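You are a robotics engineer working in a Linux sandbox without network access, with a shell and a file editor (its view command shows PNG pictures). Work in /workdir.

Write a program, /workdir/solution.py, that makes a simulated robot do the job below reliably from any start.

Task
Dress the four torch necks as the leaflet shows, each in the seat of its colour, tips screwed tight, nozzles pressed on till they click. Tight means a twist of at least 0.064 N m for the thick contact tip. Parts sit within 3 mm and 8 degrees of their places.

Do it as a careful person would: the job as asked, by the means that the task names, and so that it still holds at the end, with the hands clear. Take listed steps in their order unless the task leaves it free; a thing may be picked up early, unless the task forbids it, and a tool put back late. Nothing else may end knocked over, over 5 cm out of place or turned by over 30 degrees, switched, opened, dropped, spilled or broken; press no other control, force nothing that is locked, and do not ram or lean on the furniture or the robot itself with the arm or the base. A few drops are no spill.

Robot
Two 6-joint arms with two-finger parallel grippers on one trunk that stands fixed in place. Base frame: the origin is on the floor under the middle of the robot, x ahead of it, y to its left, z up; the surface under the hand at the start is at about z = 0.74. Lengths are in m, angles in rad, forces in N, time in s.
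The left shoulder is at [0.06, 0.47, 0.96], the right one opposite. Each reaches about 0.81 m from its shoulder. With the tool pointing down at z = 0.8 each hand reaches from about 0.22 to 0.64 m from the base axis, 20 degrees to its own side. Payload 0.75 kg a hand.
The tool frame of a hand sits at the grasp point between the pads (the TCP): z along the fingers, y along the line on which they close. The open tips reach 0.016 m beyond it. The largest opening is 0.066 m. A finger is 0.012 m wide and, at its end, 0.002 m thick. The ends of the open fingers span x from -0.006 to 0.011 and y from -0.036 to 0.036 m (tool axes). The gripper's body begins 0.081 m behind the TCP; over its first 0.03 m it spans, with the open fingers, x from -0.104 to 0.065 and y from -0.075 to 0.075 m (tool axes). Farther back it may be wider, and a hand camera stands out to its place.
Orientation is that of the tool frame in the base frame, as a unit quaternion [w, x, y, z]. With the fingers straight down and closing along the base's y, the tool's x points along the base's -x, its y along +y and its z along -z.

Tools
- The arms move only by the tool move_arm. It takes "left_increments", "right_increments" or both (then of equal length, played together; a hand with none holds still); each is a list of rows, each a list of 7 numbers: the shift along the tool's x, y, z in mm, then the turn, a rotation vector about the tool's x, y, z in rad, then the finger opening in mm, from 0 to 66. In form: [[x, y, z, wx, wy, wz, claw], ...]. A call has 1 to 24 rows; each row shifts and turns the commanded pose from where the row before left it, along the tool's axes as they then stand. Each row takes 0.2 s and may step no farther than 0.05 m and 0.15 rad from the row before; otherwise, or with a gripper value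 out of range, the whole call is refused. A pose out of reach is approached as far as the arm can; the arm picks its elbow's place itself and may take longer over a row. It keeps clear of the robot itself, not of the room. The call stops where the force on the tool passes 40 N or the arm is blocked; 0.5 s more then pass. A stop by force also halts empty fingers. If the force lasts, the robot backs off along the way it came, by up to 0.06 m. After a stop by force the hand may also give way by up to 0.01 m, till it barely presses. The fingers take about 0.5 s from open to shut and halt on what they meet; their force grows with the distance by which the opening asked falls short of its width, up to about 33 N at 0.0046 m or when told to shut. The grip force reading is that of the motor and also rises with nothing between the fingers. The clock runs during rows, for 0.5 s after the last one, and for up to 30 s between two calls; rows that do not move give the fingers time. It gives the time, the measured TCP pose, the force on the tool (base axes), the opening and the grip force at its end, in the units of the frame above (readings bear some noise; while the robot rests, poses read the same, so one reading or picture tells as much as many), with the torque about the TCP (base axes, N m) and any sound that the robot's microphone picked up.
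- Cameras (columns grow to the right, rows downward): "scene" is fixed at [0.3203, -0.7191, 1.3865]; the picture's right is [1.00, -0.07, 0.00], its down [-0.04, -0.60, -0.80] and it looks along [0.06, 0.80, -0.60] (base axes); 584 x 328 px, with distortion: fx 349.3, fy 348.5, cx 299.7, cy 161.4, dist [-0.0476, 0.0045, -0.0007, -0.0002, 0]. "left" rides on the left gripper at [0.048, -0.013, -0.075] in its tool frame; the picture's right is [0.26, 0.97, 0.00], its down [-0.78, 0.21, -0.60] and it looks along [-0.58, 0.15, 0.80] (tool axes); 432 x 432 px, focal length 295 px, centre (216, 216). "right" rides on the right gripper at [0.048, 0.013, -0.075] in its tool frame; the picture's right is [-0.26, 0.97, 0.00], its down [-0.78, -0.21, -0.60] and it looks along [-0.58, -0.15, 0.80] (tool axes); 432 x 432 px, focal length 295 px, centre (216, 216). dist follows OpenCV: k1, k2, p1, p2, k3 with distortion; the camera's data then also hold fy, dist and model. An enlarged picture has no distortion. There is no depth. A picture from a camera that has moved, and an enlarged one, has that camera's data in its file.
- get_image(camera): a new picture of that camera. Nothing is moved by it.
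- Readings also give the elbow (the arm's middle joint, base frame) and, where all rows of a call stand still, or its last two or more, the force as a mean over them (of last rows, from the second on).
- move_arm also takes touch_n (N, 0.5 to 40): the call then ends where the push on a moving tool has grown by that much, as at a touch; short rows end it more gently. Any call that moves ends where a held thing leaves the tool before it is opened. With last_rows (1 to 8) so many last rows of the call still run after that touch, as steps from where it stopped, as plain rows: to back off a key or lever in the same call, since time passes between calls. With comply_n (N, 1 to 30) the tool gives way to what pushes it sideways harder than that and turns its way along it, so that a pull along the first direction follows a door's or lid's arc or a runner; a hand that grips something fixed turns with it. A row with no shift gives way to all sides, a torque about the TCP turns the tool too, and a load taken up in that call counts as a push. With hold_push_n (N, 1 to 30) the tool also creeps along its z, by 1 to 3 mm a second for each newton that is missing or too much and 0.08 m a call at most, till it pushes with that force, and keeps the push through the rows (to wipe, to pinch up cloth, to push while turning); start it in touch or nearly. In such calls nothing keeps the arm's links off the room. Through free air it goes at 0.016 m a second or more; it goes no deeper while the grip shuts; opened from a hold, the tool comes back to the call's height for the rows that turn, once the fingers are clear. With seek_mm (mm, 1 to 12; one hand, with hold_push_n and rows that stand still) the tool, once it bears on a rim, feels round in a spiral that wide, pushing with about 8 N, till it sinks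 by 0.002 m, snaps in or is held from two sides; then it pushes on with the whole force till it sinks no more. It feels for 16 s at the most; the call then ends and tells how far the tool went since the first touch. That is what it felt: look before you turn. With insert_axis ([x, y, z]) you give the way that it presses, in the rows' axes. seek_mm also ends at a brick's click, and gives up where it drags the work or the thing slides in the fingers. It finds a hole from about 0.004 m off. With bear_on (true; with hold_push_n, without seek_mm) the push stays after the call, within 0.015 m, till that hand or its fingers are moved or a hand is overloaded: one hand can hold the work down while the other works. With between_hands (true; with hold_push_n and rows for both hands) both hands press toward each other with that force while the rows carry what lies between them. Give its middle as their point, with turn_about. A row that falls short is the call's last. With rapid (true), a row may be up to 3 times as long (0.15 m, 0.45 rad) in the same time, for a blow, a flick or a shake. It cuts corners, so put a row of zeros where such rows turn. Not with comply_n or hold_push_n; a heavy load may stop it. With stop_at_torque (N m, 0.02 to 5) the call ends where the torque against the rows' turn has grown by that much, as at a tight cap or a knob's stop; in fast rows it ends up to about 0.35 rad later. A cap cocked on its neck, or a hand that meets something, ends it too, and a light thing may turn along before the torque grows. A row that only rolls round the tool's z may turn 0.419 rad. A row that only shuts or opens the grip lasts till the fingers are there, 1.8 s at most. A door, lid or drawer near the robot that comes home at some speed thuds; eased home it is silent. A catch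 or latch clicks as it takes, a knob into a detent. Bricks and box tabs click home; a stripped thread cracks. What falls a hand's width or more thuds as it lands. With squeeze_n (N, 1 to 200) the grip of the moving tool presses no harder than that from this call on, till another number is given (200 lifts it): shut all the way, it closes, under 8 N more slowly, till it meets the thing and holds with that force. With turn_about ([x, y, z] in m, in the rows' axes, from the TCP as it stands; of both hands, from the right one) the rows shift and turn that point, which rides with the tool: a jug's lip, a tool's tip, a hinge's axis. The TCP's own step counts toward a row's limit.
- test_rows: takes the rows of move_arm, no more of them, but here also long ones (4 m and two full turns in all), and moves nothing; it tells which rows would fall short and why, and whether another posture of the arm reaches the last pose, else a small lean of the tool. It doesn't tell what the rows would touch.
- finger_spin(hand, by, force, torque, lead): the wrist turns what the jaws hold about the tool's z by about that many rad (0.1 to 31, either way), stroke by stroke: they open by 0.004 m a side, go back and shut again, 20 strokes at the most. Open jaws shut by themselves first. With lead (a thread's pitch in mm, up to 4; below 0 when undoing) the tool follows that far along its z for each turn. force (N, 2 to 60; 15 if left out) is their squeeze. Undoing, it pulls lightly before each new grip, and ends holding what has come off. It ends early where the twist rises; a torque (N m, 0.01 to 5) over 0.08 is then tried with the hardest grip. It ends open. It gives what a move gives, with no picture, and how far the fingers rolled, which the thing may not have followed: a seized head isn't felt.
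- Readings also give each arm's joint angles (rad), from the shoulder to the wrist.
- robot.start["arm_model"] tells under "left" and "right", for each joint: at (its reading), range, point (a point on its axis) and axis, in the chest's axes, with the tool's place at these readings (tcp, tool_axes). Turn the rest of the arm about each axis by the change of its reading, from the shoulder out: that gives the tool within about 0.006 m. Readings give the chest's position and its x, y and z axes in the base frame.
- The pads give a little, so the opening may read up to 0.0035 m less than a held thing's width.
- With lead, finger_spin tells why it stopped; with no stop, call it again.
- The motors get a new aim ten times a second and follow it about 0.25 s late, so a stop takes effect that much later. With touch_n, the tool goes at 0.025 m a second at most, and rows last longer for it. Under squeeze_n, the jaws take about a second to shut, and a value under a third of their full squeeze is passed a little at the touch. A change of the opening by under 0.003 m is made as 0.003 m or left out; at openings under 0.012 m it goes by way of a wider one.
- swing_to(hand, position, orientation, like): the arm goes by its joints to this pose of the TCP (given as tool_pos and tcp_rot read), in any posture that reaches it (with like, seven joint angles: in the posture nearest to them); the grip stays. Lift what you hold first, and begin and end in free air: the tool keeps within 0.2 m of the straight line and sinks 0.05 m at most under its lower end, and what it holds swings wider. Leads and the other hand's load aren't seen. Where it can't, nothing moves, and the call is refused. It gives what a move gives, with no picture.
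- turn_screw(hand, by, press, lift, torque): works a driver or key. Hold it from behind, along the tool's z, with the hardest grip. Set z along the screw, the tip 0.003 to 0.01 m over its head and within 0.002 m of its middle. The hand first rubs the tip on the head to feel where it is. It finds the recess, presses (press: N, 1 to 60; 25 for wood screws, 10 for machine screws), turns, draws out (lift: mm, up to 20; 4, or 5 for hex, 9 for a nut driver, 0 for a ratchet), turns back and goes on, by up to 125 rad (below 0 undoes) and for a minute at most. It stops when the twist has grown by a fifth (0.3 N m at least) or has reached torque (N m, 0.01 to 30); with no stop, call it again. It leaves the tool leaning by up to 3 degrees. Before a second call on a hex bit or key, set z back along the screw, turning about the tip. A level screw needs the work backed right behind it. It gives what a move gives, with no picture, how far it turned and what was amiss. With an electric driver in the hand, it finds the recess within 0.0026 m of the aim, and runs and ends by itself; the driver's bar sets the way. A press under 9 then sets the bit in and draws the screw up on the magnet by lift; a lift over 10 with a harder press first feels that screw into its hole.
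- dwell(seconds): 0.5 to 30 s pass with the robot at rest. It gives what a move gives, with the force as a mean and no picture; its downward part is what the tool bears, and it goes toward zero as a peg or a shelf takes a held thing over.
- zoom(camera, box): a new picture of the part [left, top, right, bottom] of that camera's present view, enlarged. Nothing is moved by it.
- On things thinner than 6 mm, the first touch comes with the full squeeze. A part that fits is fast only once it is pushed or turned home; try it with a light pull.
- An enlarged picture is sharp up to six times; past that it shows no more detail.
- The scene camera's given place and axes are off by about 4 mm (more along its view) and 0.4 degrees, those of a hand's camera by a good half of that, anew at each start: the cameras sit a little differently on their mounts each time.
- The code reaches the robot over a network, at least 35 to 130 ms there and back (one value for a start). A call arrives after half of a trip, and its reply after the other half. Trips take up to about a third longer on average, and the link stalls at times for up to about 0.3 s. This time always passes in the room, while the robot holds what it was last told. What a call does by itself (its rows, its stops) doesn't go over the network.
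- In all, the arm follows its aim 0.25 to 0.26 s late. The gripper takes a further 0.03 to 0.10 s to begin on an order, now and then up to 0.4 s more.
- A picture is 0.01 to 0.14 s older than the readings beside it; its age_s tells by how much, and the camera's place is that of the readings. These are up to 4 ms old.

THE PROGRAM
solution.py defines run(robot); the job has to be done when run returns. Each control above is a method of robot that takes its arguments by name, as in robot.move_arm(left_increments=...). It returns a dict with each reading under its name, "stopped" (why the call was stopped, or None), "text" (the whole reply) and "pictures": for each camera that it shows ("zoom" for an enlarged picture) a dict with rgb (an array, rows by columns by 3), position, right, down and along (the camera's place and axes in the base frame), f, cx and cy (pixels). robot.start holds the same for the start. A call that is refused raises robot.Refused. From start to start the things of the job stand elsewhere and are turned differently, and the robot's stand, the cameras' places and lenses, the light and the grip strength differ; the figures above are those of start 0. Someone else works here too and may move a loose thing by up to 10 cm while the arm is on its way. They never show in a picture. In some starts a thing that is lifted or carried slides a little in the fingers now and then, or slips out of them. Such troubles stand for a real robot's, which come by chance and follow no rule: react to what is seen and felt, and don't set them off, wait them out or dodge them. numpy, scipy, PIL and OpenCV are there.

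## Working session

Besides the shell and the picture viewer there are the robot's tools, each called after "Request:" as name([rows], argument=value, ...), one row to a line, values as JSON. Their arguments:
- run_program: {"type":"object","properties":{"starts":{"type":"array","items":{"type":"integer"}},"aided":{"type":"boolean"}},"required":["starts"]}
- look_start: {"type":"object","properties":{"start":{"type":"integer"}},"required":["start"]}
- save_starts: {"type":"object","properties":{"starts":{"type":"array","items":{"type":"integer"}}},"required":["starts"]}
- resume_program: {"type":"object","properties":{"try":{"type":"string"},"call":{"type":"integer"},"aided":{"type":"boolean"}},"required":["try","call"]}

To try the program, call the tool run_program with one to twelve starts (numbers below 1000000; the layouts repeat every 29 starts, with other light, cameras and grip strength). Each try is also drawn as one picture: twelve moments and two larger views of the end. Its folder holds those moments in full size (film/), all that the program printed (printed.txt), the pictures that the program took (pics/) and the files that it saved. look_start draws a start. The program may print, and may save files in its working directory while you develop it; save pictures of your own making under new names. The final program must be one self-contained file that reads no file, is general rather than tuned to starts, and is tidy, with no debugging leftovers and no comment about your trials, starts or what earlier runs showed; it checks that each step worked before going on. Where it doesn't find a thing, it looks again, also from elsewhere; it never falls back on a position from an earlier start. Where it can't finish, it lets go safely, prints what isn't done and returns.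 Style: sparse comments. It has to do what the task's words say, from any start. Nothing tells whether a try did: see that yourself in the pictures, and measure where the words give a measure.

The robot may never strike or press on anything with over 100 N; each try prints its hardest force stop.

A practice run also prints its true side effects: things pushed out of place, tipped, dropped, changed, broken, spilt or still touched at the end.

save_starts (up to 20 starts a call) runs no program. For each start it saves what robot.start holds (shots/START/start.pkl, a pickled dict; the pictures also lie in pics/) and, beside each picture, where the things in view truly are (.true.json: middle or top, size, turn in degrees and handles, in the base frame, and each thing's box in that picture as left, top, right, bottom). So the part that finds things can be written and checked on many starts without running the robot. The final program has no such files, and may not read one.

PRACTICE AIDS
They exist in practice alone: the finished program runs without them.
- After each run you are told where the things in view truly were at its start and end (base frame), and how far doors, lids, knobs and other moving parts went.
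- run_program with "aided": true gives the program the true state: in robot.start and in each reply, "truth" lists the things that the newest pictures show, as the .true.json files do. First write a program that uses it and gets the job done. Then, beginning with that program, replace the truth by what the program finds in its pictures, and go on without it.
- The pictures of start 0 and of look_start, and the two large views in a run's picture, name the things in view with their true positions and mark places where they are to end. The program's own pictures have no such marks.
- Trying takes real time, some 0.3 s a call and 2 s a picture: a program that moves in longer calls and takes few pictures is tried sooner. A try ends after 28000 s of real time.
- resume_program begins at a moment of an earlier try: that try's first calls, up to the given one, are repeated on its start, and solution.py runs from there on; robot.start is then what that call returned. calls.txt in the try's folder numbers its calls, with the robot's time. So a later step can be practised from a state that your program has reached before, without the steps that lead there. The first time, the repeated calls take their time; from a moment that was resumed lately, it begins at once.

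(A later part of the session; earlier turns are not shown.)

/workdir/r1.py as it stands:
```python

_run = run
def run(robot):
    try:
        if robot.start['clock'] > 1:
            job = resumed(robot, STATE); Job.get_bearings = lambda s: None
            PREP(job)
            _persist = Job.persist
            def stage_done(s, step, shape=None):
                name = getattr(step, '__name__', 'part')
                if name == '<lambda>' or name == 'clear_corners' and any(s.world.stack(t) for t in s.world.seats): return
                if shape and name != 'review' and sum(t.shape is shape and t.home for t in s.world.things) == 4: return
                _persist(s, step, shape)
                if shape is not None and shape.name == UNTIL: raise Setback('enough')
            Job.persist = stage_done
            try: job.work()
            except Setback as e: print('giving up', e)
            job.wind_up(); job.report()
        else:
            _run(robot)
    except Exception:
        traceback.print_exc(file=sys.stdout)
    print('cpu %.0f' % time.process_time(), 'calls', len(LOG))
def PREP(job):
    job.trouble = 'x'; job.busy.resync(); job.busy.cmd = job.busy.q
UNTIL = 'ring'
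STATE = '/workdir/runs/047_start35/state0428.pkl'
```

```bash
cd /workdir && cat src/bench.py | head -75; cat src/dev.py | head -160; ls runs/054_start32 | head -20; grep -n "" runs/054_start32/printed.txt | head -80
```

```text
def fixture_costs(view):
    """Model points of the yellow tip rest and of the labels, each with a map of the distance to its colour."""
    r, g, b = np.moveaxis(view.rgb, -1, 0)
    top = view.rgb.max(-1) + 10
    yellow = (np.minimum(r, g) - b) / top > 0.4
    red = ((r - g) / top > 0.4) & ((g - b) / top < 0.12)
    label = red | ((b - r) / top > 0.25) | ((g - np.maximum(r, b)) / top > 0.18)
    rest = [(-0.115 + x, y, TIP_REST[1, 2]) for x in (-0.01, 0.01) for y in np.linspace(-0.09, 0.09, 14)]
    labels = [c + (x, y, 0) for c in LABELS for x in (-0.003, 0.003) for y in (-0.014, 0, 0.014)]
    around = [c + (x, y, 0) for c in LABELS for x, y in ((0.018, 0.015), (0.018, -0.015), (0, 0.036))]
    out = []
    for X, mask in ((rest, yellow), (labels, label), (around, ~(label | yellow))):
        d = np.minimum(cv2.distanceTransform((~mask).astype(np.uint8), cv2.DIST_L2, 3), 12)
        d[view.blocked > 0] = 7
        out.append((np.array(X), d))
    return out


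def mismatch(view, costs, R, p):
    """The mean colour distance, in pixels, for each of many moves of the fixtures."""
    total = 0
    for X, d in costs:
        uv = view.project(np.einsum("kij,nj->kni", R, X) + p[:, None])
        total = total + np.where(view.free(uv, False), view.sample(d, uv), 7).sum(1)
    return total / sum(len(X) for X, _ in costs)


def search_fixtures(view):
    """The pose of the fixtures in the frame of the view, and the mismatch."""
    costs, best = fixture_costs(view), (None, np.inf)
    centre = view.on_plane(np.array([[view.w / 2, view.h / 2.5]]), TABLE)[0] * (1, 1, 0)
    grid = np.arange(-0.36, 0.361, 0.009)
    p = centre + np.stack(np.meshgrid(grid, grid, [0]), -1).reshape(-1, 3)
    for yaw in np.arange(-0.6, 0.61, 0.06):
        c = mismatch(view, costs, np.broadcast_to(rz(yaw), (len(p), 3, 3)), p)
        if c.min() < best[1]:
            best = pose(rz(yaw), p[c.argmin()]), c.min()
    return best


def turn_to_fixtures(view, span):
    """Turns the camera until the colours of the fixtures lie where the model has them."""
    costs, eye, w = fixture_costs(view), view.T[:3, 3], np.zeros(3)
    for span, n in ((span, 15), (span / 7, 7)):
        g = np.linspace(-span, span, n)
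        W = w + np.stack(np.meshgrid(g, g, g), -1).reshape(-1, 3)
        R = Rotation.from_rotvec(W).as_matrix()
        w = W[(mismatch(view, costs, R, eye - R @ eye) + 15 * (W ** 2).sum(1)).argmin()]
    view.T = pose(rot(-w) @ view.T[:3, :3], eye)


def fit_fixtures(view, hidden, reaches, spread):
    """Fits the camera's pose to the fixtures' edges; gives the information, or None where the fit is poor."""
    start, x = view.T, np.zeros(6)
    E = fixture_edges(start[:3, 3])
    E = E[~hidden(E[:, :3], start[:3, 3])]
    for reach in reaches:
        i, uv, n = view.find_edges(E, reach, nudged(start, x))
        if len(i) < 40:
            return None
        x, r, H = solve(lambda y: ((view.project(E[i, :3], nudged(start, y)) - uv) * n).sum(1),
                        x, spread, 0, max(0.5, reach / 3), 3)
    close = np.abs(r) < 0.7
    if close.sum() < 60 or close.mean() < 0.55:
        return None
    view.T = nudged(start, x)
    return H


import pickle, time, copy
np.set_printoptions(precision=4, suppress=True, linewidth=170)
LOG = []
_call = Link.call
def _logged(self, name, **k):
    r = _call(self, name, **k)
    LOG.append(None)
    if name not in ('get_image', 'zoom') and JOB is not None:
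        hand = k.get('hand') or ('left' if 'left_increments' in k else 'right'); a = JOB.arms[hand == 'right']; self.now = r if 'clock' in r else self.now
        rows = k.get(hand + '_increments', [])
        with open('moves.txt', 'a') as f:
            print('#%d %.1f %s n%d' % (len(LOG), r.get('clock', 0), hand[0], len(rows)), 'p', mm(a.T[:3, 3]), 'q', np.degrees(a.q).round(1), 'F', r.get(hand + '_ft_force'), 'M', r.get(hand + '_wrist_torque'),
                  'op', r.get(hand + '_opening'), r.get(hand + '_grip_force'), {x: y for x, y in k.items() if 'increments' not in x} or '', (r.get('stopped') or '')[:200],
                  *[l[:120] for l in r['text'].splitlines() if l.startswith('heard')], file=f)
        if 'seek_mm' in k or name != 'move_arm': open('moves.txt', 'a').write('    ' + ' | '.join(l for l in r['text'].splitlines() if not l.startswith(('left_', 'right_', 'chest', 'clock')))[:500] + '\n')
    return r
Link.call = _logged
VIEWS = []
_pic = Arm.picture
def _picture(self, *a, **k):
    v = _pic(self, *a, **k); v.call = len(LOG); v.hand = self.hand; return v
Arm.picture = _picture
def _vstate(self):
    d = {k: v for k, v in self.__dict__.items() if k not in ('rgb', 'blocked')}
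    d['raw'] = np.clip(np.round(self.rgb / self.gain), 0, 255).astype(np.uint8); d['blk'] = np.packbits(self.blocked)
    if LIGHT[0]: d['raw'] = _key(d['raw'])
    return d
import hashlib, glob
LIGHT = [False]; PICS = {}
def _key(raw): return hashlib.md5(np.ascontiguousarray(raw[100:110]).tobytes()).hexdigest()
def _vset(self, d):
    if isinstance(d['raw'], str): d['raw'] = cv2.imread(PICS[d['raw']])[..., ::-1] if d['raw'] in PICS else np.zeros((d['h'], d['w'], 3), np.uint8)
    self.__dict__.update(d); self.rgb = d['raw'].astype(np.float32) * d['gain']
    self.blocked = np.unpackbits(d['blk'])[:self.h * self.w].reshape(self.h, self.w)
View.__getstate__ = _vstate; View.__setstate__ = _vset
Link.__getstate__ = lambda s: {'now': {k: v for k, v in s.now.items() if k != 'pictures'}}
def plain(o):
    return o
def dump(name, obj):
    class P(pickle.Pickler):
        def reducer_override(self, o):
            if isinstance(o, type) and globals().get(o.__name__) is o and o.__module__ == __name__ :
                return eval, ('__import__("sys").modules["builtins"].DEVG[%r]' % o.__name__,)
            if isinstance(o, Shape):
                return eval, ('__import__("sys").modules["builtins"].DEVG[%r]' % o.name.upper(),)
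            return NotImplemented
    with open(name, 'wb') as f: P(f).dump(obj)
Thing.presses = 0; World.ghosts = World.phantoms = []; World.daring = 0; Job.trouble = None
import builtins; builtins.DEVG = globals()
def light(name, obj):
    LIGHT[0] = True; dump(name, obj); LIGHT[0] = False
def undump(name):
    d = os.path.dirname(name)
    if d not in PICS and 'state' not in name:
        PICS[d] = 1
        for f in glob.glob(d + '/pics/*.png'): PICS[_key(cv2.imread(f)[..., ::-1])] = f
    with open(name, 'rb') as f: return pickle.load(f)
def rep(a, T=None, tag=''):
    e = '' if T is None else 'err %s' % (offset(T, a.T) * [1e3, 1e3, 1e3, 57.3, 57.3, 57.3]).round(2)
    print(tag, a.hand[0], '#%d t %.1f' % (len(LOG), a.link.now['clock']), (a.T[:3, 3] * 1e3).round(1), e, 'F', a.reading('ft_force'), 'op', a.reading('opening'), a.reading('grip_force'))
def draw(v, E, s=1.0, col=(0, 255, 255), im=None, r=1.0):
    if im is None: im = cv2.resize(np.clip(v.rgb[..., ::-1], 0, 255).astype(np.uint8), None, fx=s, fy=s, interpolation=cv2.INTER_CUBIC)
    for p in v.project(E[:, :3]):
        if abs(p).max() < 2000: cv2.circle(im, (int((p[0] * s - .5) * 16), int((p[1] * s - .5) * 16)), int(16 * r), col, -1, cv2.LINE_AA, 4)
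    return im

import sys, os, traceback
NOTES = None; JOB = None
def note(*a):
    global NOTES
    if JOB is None: return
    if NOTES is None: NOTES = open('notes.txt', 'a')
    print('#%d %.0f' % (len(LOG), JOB.arms[0].link.now['clock']), *a, file=NOTES); NOTES.flush()
def mm(x, d=1): return (np.asarray(x) * 1e3).round(d)
def overlay(tag, shape, T, sights, extra=None):
    if JOB is None: return
    ims = []
    for v, cam, hid in sights[:2]:
        eye = cam[:3, 3]; E = shape.edges(apply(inv(T), eye), 0.002)
        if extra: E = np.vstack([E, extra(apply(inv(T), eye))])
        E = moved(T, E)
        if hid: E = E[~hid(E[:, :3], eye)]
        keep = v.T; v.T = cam; ims.append(draw(v, E, r=0.8)); v.T = keep
    cv2.imwrite('f%04d_%s.jpg' % (len(LOG), tag), np.hstack(ims), [1, 85])
    light('f%04d_%s.pkl' % (len(LOG), tag), (shape, T, [s[0] for s in sights], JOB.world))
def wrap_fn(name, after):
    f = globals()[name]
    def g(*a, **k):
        r = f(*a, **k); after(sys._getframe(1).f_code.co_name, r, *a, **k); return r
    globals()[name] = g
def _table(who, r, shape, T, sights, *a):
    if who != 'verified':
        note('  table', shape.name, '%.2f/%d' % r[1:], mm(offset(T, r[0])[[0, 1, 5]])); overlay('table%d' % (r[1] * 100), shape, r[0], sights)
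def _hand(who, r, shape, T, views, reaches, spread=0, extra=None):
    W = views[0].arm.T @ r[0]
    note('  hand', shape.name, '%.2f/%d' % r[1:], mm(offset(T, r[0])), 'yaw %.1f' % np.degrees(np.arctan2(W[1, 0], W[0, 0])) if extra else '')
    overlay('hand', shape, r[0], [(v, v.arm.mount, lambda X, eye, v=v: behind_fingers(X, eye, v.opening)) for v in views], extra)
BEST = [None]
def _shifted(who, r, shape, T, sights, *a):
    if who == '<genexpr>':
        if BEST[0] is None or BEST[0][0][1] < r[1]: BEST[0] = r, shape, sights
        return
    note('  ' + who, getattr(shape, 'name', 'target'), '%.2f/%d' % r[1:], mm(r[0][:3, 3] - T[:3, 3])); overlay(who, shape, r[0], sights)
def _askew(who, r, shape, base, heights, sights):
    note('  askew', shape.name, '%.2f/%d' % r[1:], mm(r[0][:3, 3] - base[:3, 3])); overlay('askew', shape, r[0], sights)
SV = []
def _fp(who, r, world, views, needed): SV[:] = views
wrap_fn('find_parts', _fp); wrap_fn('fit_askew', _askew); wrap_fn('fit_on_table', _table); wrap_fn('fit_in_hand', _hand); wrap_fn('fit_shifted', _shifted)
def wrap_m(cls, name, before=None, after=None):
    f = getattr(cls, name)
    def g(self, *a, **k):
        if before: before(self, *a, **k)
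        r = None
        try:
            r = f(self, *a, **k); return r
        finally:
            if after: after(self, r, *a, **k)
    g.__name__ = name; setattr(cls, name, g)
def deg(x): return np.degrees(x).round().astype(int)
def _hold(h): return '%s cost %.1f tilt %d az %d op %.0f skew %.1f q %s' % (h.arm.hand, h.cost, deg(np.arccos(-h.T[2, 2])), deg(np.arctan2(h.T[1, 2], h.T[0, 2])), h.opening * 1e3, h.skew, deg(h.arm.reach(h.T, h.flip)))
FITS = []
wrap_fn('fit_shape', lambda who, r, *a, **k: who == 'fit' and FITS.append(r))
def _confirm(s, r, t, views):
    b = max(FITS[-(3 if t.shape is TIP else len(np.arange(LEVELS[t.shape][2], LEVELS[t.shape][0], 0.004))):], key=lambda f: (f[1] - 0.35) * f[2]); FITS.clear()
    note('  confirm' if r is not None else '  UNSEEN', t, '%.2f/%d' % b[1:], 'proud', mm(t.proud, 2), 'home', t.home); overlay('confirm', t.shape, b[0], [sight(s.world, v, [t]) for v in views])
def _state(s, *a):
    global JOB
    s.n = len(LOG); dump('state%04d.pkl' % len(LOG), s)
if 'Job' in globals():
    wrap_m(Worker, 'take', lambda s, t, h: note('TAKE', t, mm(t.middle, 0), _hold(h)), lambda s, r, t, h: note('  width', mm(h.arm.width)))
    wrap_m(Worker, 'push', lambda s, t, h, e: note('DRAG', t, mm(t.middle, 0), _hold(h), 'from', mm(apply(h.T, FINGERTIP), 0), 'to', mm(apply(e, FINGERTIP), 0)))
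    wrap_m(Worker, 'inspect', lambda s, t: note('INSPECT', t, mm(t.middle, 0)))
    wrap_m(Worker, 'set_down', lambda s, a, *w: note('SETDOWN', a.held))
    wrap_m(Worker, 'let_go', lambda s, a, T, st=None: note('  letgo', mm(T[:3, 3], 0), 'err', mm((a.T @ a.held.T)[:3, 3] - T[:3, 3]), 'op', a.reading('opening'), 'clicks', a.clicks))
    wrap_m(Worker, 'put', lambda s, a, st, az, f: note('PUT', a.held, st, a.hand, 'az', deg(az), 'q', deg(a.reach(st.T @ pose(rz(az), LEVELS[a.held.shape][2] * EZ) @ inv(a.held.T), f))))
    wrap_m(Worker, 'press_again', lambda s, t: note('PRESS', t, t.station))
    wrap_m(Worker, 'screw', lambda s, t: note('SCREW', t.station))
    wrap_m(Worker, 'measure', None, _confirm)
    wrap_m(Worker, 'travel', None, lambda s, r, a, g: np.abs(a.q - g).max() > 0.08 and note('  travel missed', deg(g), deg(a.q)))
    wrap_m(Arm, 'sink', None, lambda a, r, p, m, d: note('  sink', mm(apply(a.T, p) - m), 'F', a.reading('ft_force'), 'op', a.reading('opening')))
    wrap_m(Arm, 'seek', lambda a: setattr(a, 'p0', (a.T @ a.held.T)[:3, 3]), lambda a, r: note('  seek', mm((a.T @ a.held.T)[:3, 3] - a.p0) if a.held else '', 'F', a.reading('ft_force')))
    wrap_m(Arm, 'fit_mount', None, lambda a, r, v, *s: note('mount', a.hand, len(v), r, mm(offset(a.given_mount, a.mount))))
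    wrap_m(Job, 'take_sight', lambda s, v, sp: setattr(v, 'T0', v.T), lambda s, r, v, sp: note('  sight', r, '%d/%.2f' % getattr(v, 'quality', (0, 0)), mm([np.linalg.norm(x) for x in np.split(offset(v.T0, v.T), 2)])))
    wrap_m(Job, 'survey', lambda s, *a: a and dump('views.pkl', list(a[0])), lambda s, r, *a: light('s%04d.pkl' % len(LOG), (s.world, SV[:])) or note('SURVEY', [(t.shape.name[0], *mm(t.middle[:2], 0).astype(int).tolist()) for t in s.world.loose()], 'leaflet', mm(s.world.leaflet.T[:2, 3], 0)))
    wrap_m(Job, 'recover', lambda s: note('RECOVER'))
    for n in ('clear_corners', 'next_neck', 'next_part'): wrap_m(Job, n, _state)
    wrap_m(Job, '__init__', lambda s, r: None, lambda s, r, rb: globals().__setitem__('JOB', s))
    def _sb(self, *a):
        Exception.__init__(self, *a); note('!! SETBACK', *a, '<', *[f.name for f in traceback.extract_stack()[-9:-1] if f.name != 'g'][::-1][:5])
    Setback.__init__ = _sb
def resumed(robot, path):
    global JOB
    JOB = j = undump(path); link = j.arms[0].link; link.robot = robot; link.now = robot.start; LOG[:] = [None] * j.n
    return j
calls.txt
f0283_table98.jpg
f0283_table98.pkl
f0292_hand.jpg
f0292_hand.pkl
f0313_table98.jpg
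f0313_table98.pkl
f0321_table100.jpg
f0321_table100.pkl
f0329_table100.jpg
f0329_table100.pkl
f0335_table100.jpg
f0335_table100.pkl
f0345_table81.jpg
f0345_table81.pkl
f0357_hand.jpg
f0357_hand.pkl
f0379_table58.jpg
f0379_table58.pkl
f0390_hand.jpg
1:ring #293 take 13 survey 17 at 0.33 ->  [ 12  -7 776] 1.0 true (12, -8, 777, 0)
2:setback: the hand has met something
3:setback: the hand has met something
4:setback: the hand has met something
5:setback: the hand has met something
6:setback: no ring can be got at
7:setback: no ring can be got at
8:setback: no ring can be got at
9:setback: no ring can be got at
10:  CANNOT TAKE ring no ring can be got at [ 12.  -7. 776.] #310
11:diffuser #358 take 16 survey 17 at 0.14 ->  [-70  57 750] 1.0 true (-70, 57, 749, 0)
12:diffuser #391 take 16 survey 17 at 0.62 ->  [-179 -153  750] 0.0 true (-179, -153, 750, 90)
13:diffuser #446 take 38 survey 19 at 0.23 ->  [-183  -10  750] 0.0 true (-181, -10, 750, 90)
14:diffuser #481 take 16 survey 60 at 0.10 ->  [-180   -4  750] 0.0 true (-179, -5, 750, 90)
15:diffuser #561 take 20 survey 19 at 0.67 ->  [-56  51 750] 1.0 true (-55, 50, 749, 0)
16:diffuser #590 take 10 survey 18 at 0.58 ->  [-112  158  750] 0.0 true (-112, 157, 750, 90)
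17:diffuser #624 take 16 survey 18 at 0.46 ->  [-87 -26 750] 1.0 true (-87, -27, 749, 180)
18:diffuser #656 take 14 survey 17 at 0.69 ->  [  0  71 781] 1.0 true (0, 71, 781, 180)
19:tip #686 take 13 survey 17 at 0.65 ->  [ -52 -110  746] 0.0 true (-53, -110, 746, 90)
20:tip #720 take 17 survey 17 at 0.97 ->  [ 27 -55 778] 0.0 true (26, -56, 778, 90)
21:setback: no tip can be got at
22:setback: no tip can be got at
23:setback: no tip can be got at
24:setback: no tip can be got at
25:setback: no tip can be got at
26:setback: no tip can be got at
27:setback: no tip can be got at
28:setback: no tip can be got at
29:  CANNOT TAKE tip no tip can be got at [ 26. -56. 778.] #737
30:nozzle #752 take 12 survey 21 at 0.42 ->  [-68 117 754] 0.0 true
31:nozzle #810 take 37 survey 60 at 0.38 -> None true
32:setback: the nozzle is not where it was seen
33:nozzle #903 take 33 survey 58 at 0.54 -> None true (-13, -407, 754, 90) (295, -421, 754, 90)
34:nozzle #1002 take 41 survey 73 at 0.79 -> None true (401, 106, 14, 90) (295, -421, 754, 90)
35:nozzle #1088 take 13 survey 18 at 0.35 ->  [ 113 -282  754] 0.0 true (401, 106, 14, 90) (295, -421, 754, 90)
36:nozzle #1119 take 13 survey 17 at 0.50 ->  [ 224 -312  754] 0.0 true (401, 106, 14, 90) (295, -421, 754, 90)
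37:setback: the nozzle is not where it was seen
38:nozzle #1200 take 64 survey 74 at 0.71 -> None true (401, 106, 14, 90) (295, -421, 754, 90)
```

```bash
cd /workdir && R=runs/054_start32; awk -F'[# ]' '$2>=305 && $2<=345' $R/notes.txt | cut -c1-200; awk -F'[# ]' '$2>=310 && $2<=325' $R/moves.txt | cut -c1-220; cat src/shapes.py | sed -n 1,184p | grep -n "RAIL\|HOLDER\|TIP_REST\|NEIGHB\|WORK_AREA\|TABLE\|SEATS\|POCKETS\|FOOT" 
```

```text
#310 458 SURVEY [('r', 115, 107), ('r', -18, 326), ('r', 71, 181), ('n', -98, -286), ('n', 116, -248), ('n', -108, -167), ('n', -26, -201), ('d', -64, 56), ('d', -181, -129), ('d', 78, -188), ('d', -1
#310 458 TAKE ring [ 12.  -7. 776.] right cost 3.0 tilt 31 az 65 op 36 skew 0.0 q [ 42  59  51  19  39 -18]
#313 478   table ring 0.98/65 [0.1 0.2 0. ]
#318 484 !! SETBACK the hand has met something < follow home_in reach_for take relocate
#318 484   width 0.0
#318 484 RECOVER
#319 486 TAKE ring [ 12.  -7. 776.] right cost 3.3 tilt 31 az 65 op 36 skew 0.0 q [ 42  59  51  19  39 -18]
#321 496   table ring 1.00/68 [ 0.1 -0.1 -0. ]
#326 502 !! SETBACK the hand has met something < follow home_in reach_for take relocate
#326 502   width 0.0
#326 502 RECOVER
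#327 504 TAKE ring [ 12.  -7. 776.] right cost 3.5 tilt 31 az 65 op 36 skew 0.0 q [ 42  59  51  19  39 -18]
#329 515   table ring 1.00/68 [-0.3  0.1 -0. ]
#332 519 !! SETBACK the hand has met something < follow glide reach_for take relocate
#332 519   width 0.0
#332 519 RECOVER
#333 520 TAKE ring [ 12.  -7. 776.] right cost 3.0 tilt 31 az 65 op 36 skew 0.0 q [ 42  59  51  19  39 -18]
#335 532   table ring 1.00/62 [0.4 0.1 0. ]
#339 537 !! SETBACK the hand has met something < follow home_in reach_for take relocate
#339 537   width 0.0
#339 537 RECOVER
#340 538 !! SETBACK no ring can be got at < fetch step persist campaign run
#340 538 RECOVER
#341 549 !! SETBACK no ring can be got at < fetch step persist campaign run
#341 549 RECOVER
#342 561 !! SETBACK no ring can be got at < fetch step persist campaign run
#342 561 RECOVER
#342 561 !! SETBACK no ring can be got at < fetch step persist campaign run
#342 561 !! SETBACK no ring can be got at < persist campaign run <module> _run_code
#342 561 RECOVER
#342 561 RECOVER
#342 561 TAKE diffuser [-64.  56. 750.] left cost 0.0 tilt 30 az -10 op 27 skew 0.0 q [-51  45  85  39  34 -69]
#345 588   table diffuser 0.81/220 [ 0.2  0.3 -0. ]
#311 476.8 r n24 p [ 13.3 -19.7 897.9] q [ 40.9  45.4  58.1  19.7  39.2 -19. ] F [-0.7, -0.6, 1.4] M [-0.02, -0.04, -0.03] op 0.056 0.1  
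#312 478.0 r n3 p [  5.7 -26.1 832. ] q [ 40.9  51.   58.4  19.9  38.9 -19.1] F [-2.2, -2.7, 1.7] M [-0.01, 0.05, -0.01] op 0.056 0.1  
#314 479.2 r n2 p [  5.5 -26.7 830.3] q [ 40.9  51.1  58.5  19.8  38.9 -19.3] F [-5.0, -3.5, 1.4] M [0.03, -0.06, -0.01] op 0.0439 0.1 {'squeeze_n': 200} 
#315 480.6 r n4 p [ 17.3 -15.6 826.9] q [ 41.   54.3  53.5  19.8  38.7 -19. ] F [-9.2, -9.0, 12.0] M [-0.85, -0.09, -0.14] op 0.0439 0.1  
#316 481.8 r n3 p [ 17.8 -15.6 826. ] q [ 41.1  54.5  53.3  19.1  38.7 -18.6] F [-4.2, -5.1, 19.5] M [-1.39, 0.07, -0.14] op 0.0439 0.1  
#317 482.9 r n3 p [ 18.  -15.3 825.7] q [ 41.1  54.6  53.1  19.   38.8 -18.6] F [5.3, 1.4, 25.8] M [-2.06, 0.21, -0.1] op 0.0439 0.1  
#318 483.9 r n2 p [ 16.6 -15.9 825.9] q [ 41.1  54.6  53.   19.   39.5 -18.4] F [-7.3, -7.6, 12.6] M [-0.85, -0.01, -0.02] op 0.0439 0.0  
#319 485.5 r n5 p [ -1.9 -32.3 838.1] q [ 41.   49.4  59.6  18.8  41.3 -17.7] F [10.1, 8.5, -3.5] M [-0.01, -0.12, 0.04] op 0.0439 0.1  
#320 496.4 r n3 p [  1.6 -28.5 826.2] q [ 40.9  50.9  59.6  20.5  38.7 -19.1] F [-6.3, -5.8, 2.8] M [-0.19, 0.08, 0.05] op 0.056 0.1  
#322 497.6 r n2 p [  3.  -27.5 826.5] q [ 40.9  50.9  59.7  20.7  38.  -19.2] F [-1.0, -0.3, 2.9] M [-0.24, 0.05, 0.09] op 0.0439 0.0 {'squeeze_n': 200} 
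#323 499.0 r n4 p [ 16.9 -14.7 827.2] q [ 41.1  54.3  53.6  19.5  38.5 -17.6] F [-9.0, -10.0, 15.2] M [-1.01, -0.09, -0.3] op 0.0439 0.0  
#324 500.2 r n3 p [ 17.1 -14.6 826.7] q [ 41.2  54.3  53.7  19.   38.3 -17.7] F [2.6, 0.4, 21.5] M [-1.66, 0.11, -0.22] op 0.0439 0.2  
#325 501.4 r n3 p [ 18.2 -14.  826.3] q [ 41.2  54.4  53.6  19.1  37.9 -18. ] F [2.3, -0.6, 30.6] M [-2.3, 0.16, -0.27] op 0.0439 0.1  
4:TABLE = 0.74
5:RAIL_TOP = 0.7715
6:RAIL = np.array([(-0.035, -0.145, TABLE), (0.035, 0.145, RAIL_TOP)])
7:TIP_REST = np.array([(-0.1289, -0.0949, TABLE), (-0.1011, 0.0949, 0.7516)])
8:HOLDER = np.array([(-0.1997, 0.2176, TABLE), (0.0797, 0.2725, 0.7628)])
9:RAIL_LUGS = np.array([(-0.012, -0.167, TABLE), (0.012, 0.167, 0.749)])
10:NEIGHBOURS = [np.array([(-0.3, -1, TABLE), (0.6, -0.44, 0.88)]), np.array([(-0.3, 0.46, TABLE), (0.6, 1, 0.85)])]
11:WORK_AREA = np.array([(-0.279, -0.435), (0.29, 0.435)])
13:POCKETS = np.array([(0.07 * i - 0.165, 0.245, 0.7436) for i in range(4)])
14:SEATS = np.array([(0, 0.072 * (1.5 - i), RAIL_TOP) for i in range(4)])
15:LABELS = SEATS + (-0.0254, 0, 0.0006)
16:FOOT = 0.0197
20:    E = [box_outline(*TIP_REST, eye, COLOURED, (6, 24, 3)), box_outline(*HOLDER, eye, DARK, (24, 6, 3), False),
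21:         rect_edge((0, 0, RAIL_TOP), *RAIL[1, :2], ANY, 8, 20)]
24:              rect_edge(SEATS[i], 0.0075, 0.0097, DARK, 4, 4),
25:              circle_edge(np.array((-0.115, 0.048 * (1.5 - i), TIP_REST[1, 2])), 0.004, DARK, 10)]
```

```bash
cd /workdir && cp -r src src_old10 && ./mk r1.py
```

```text
(no output)
```

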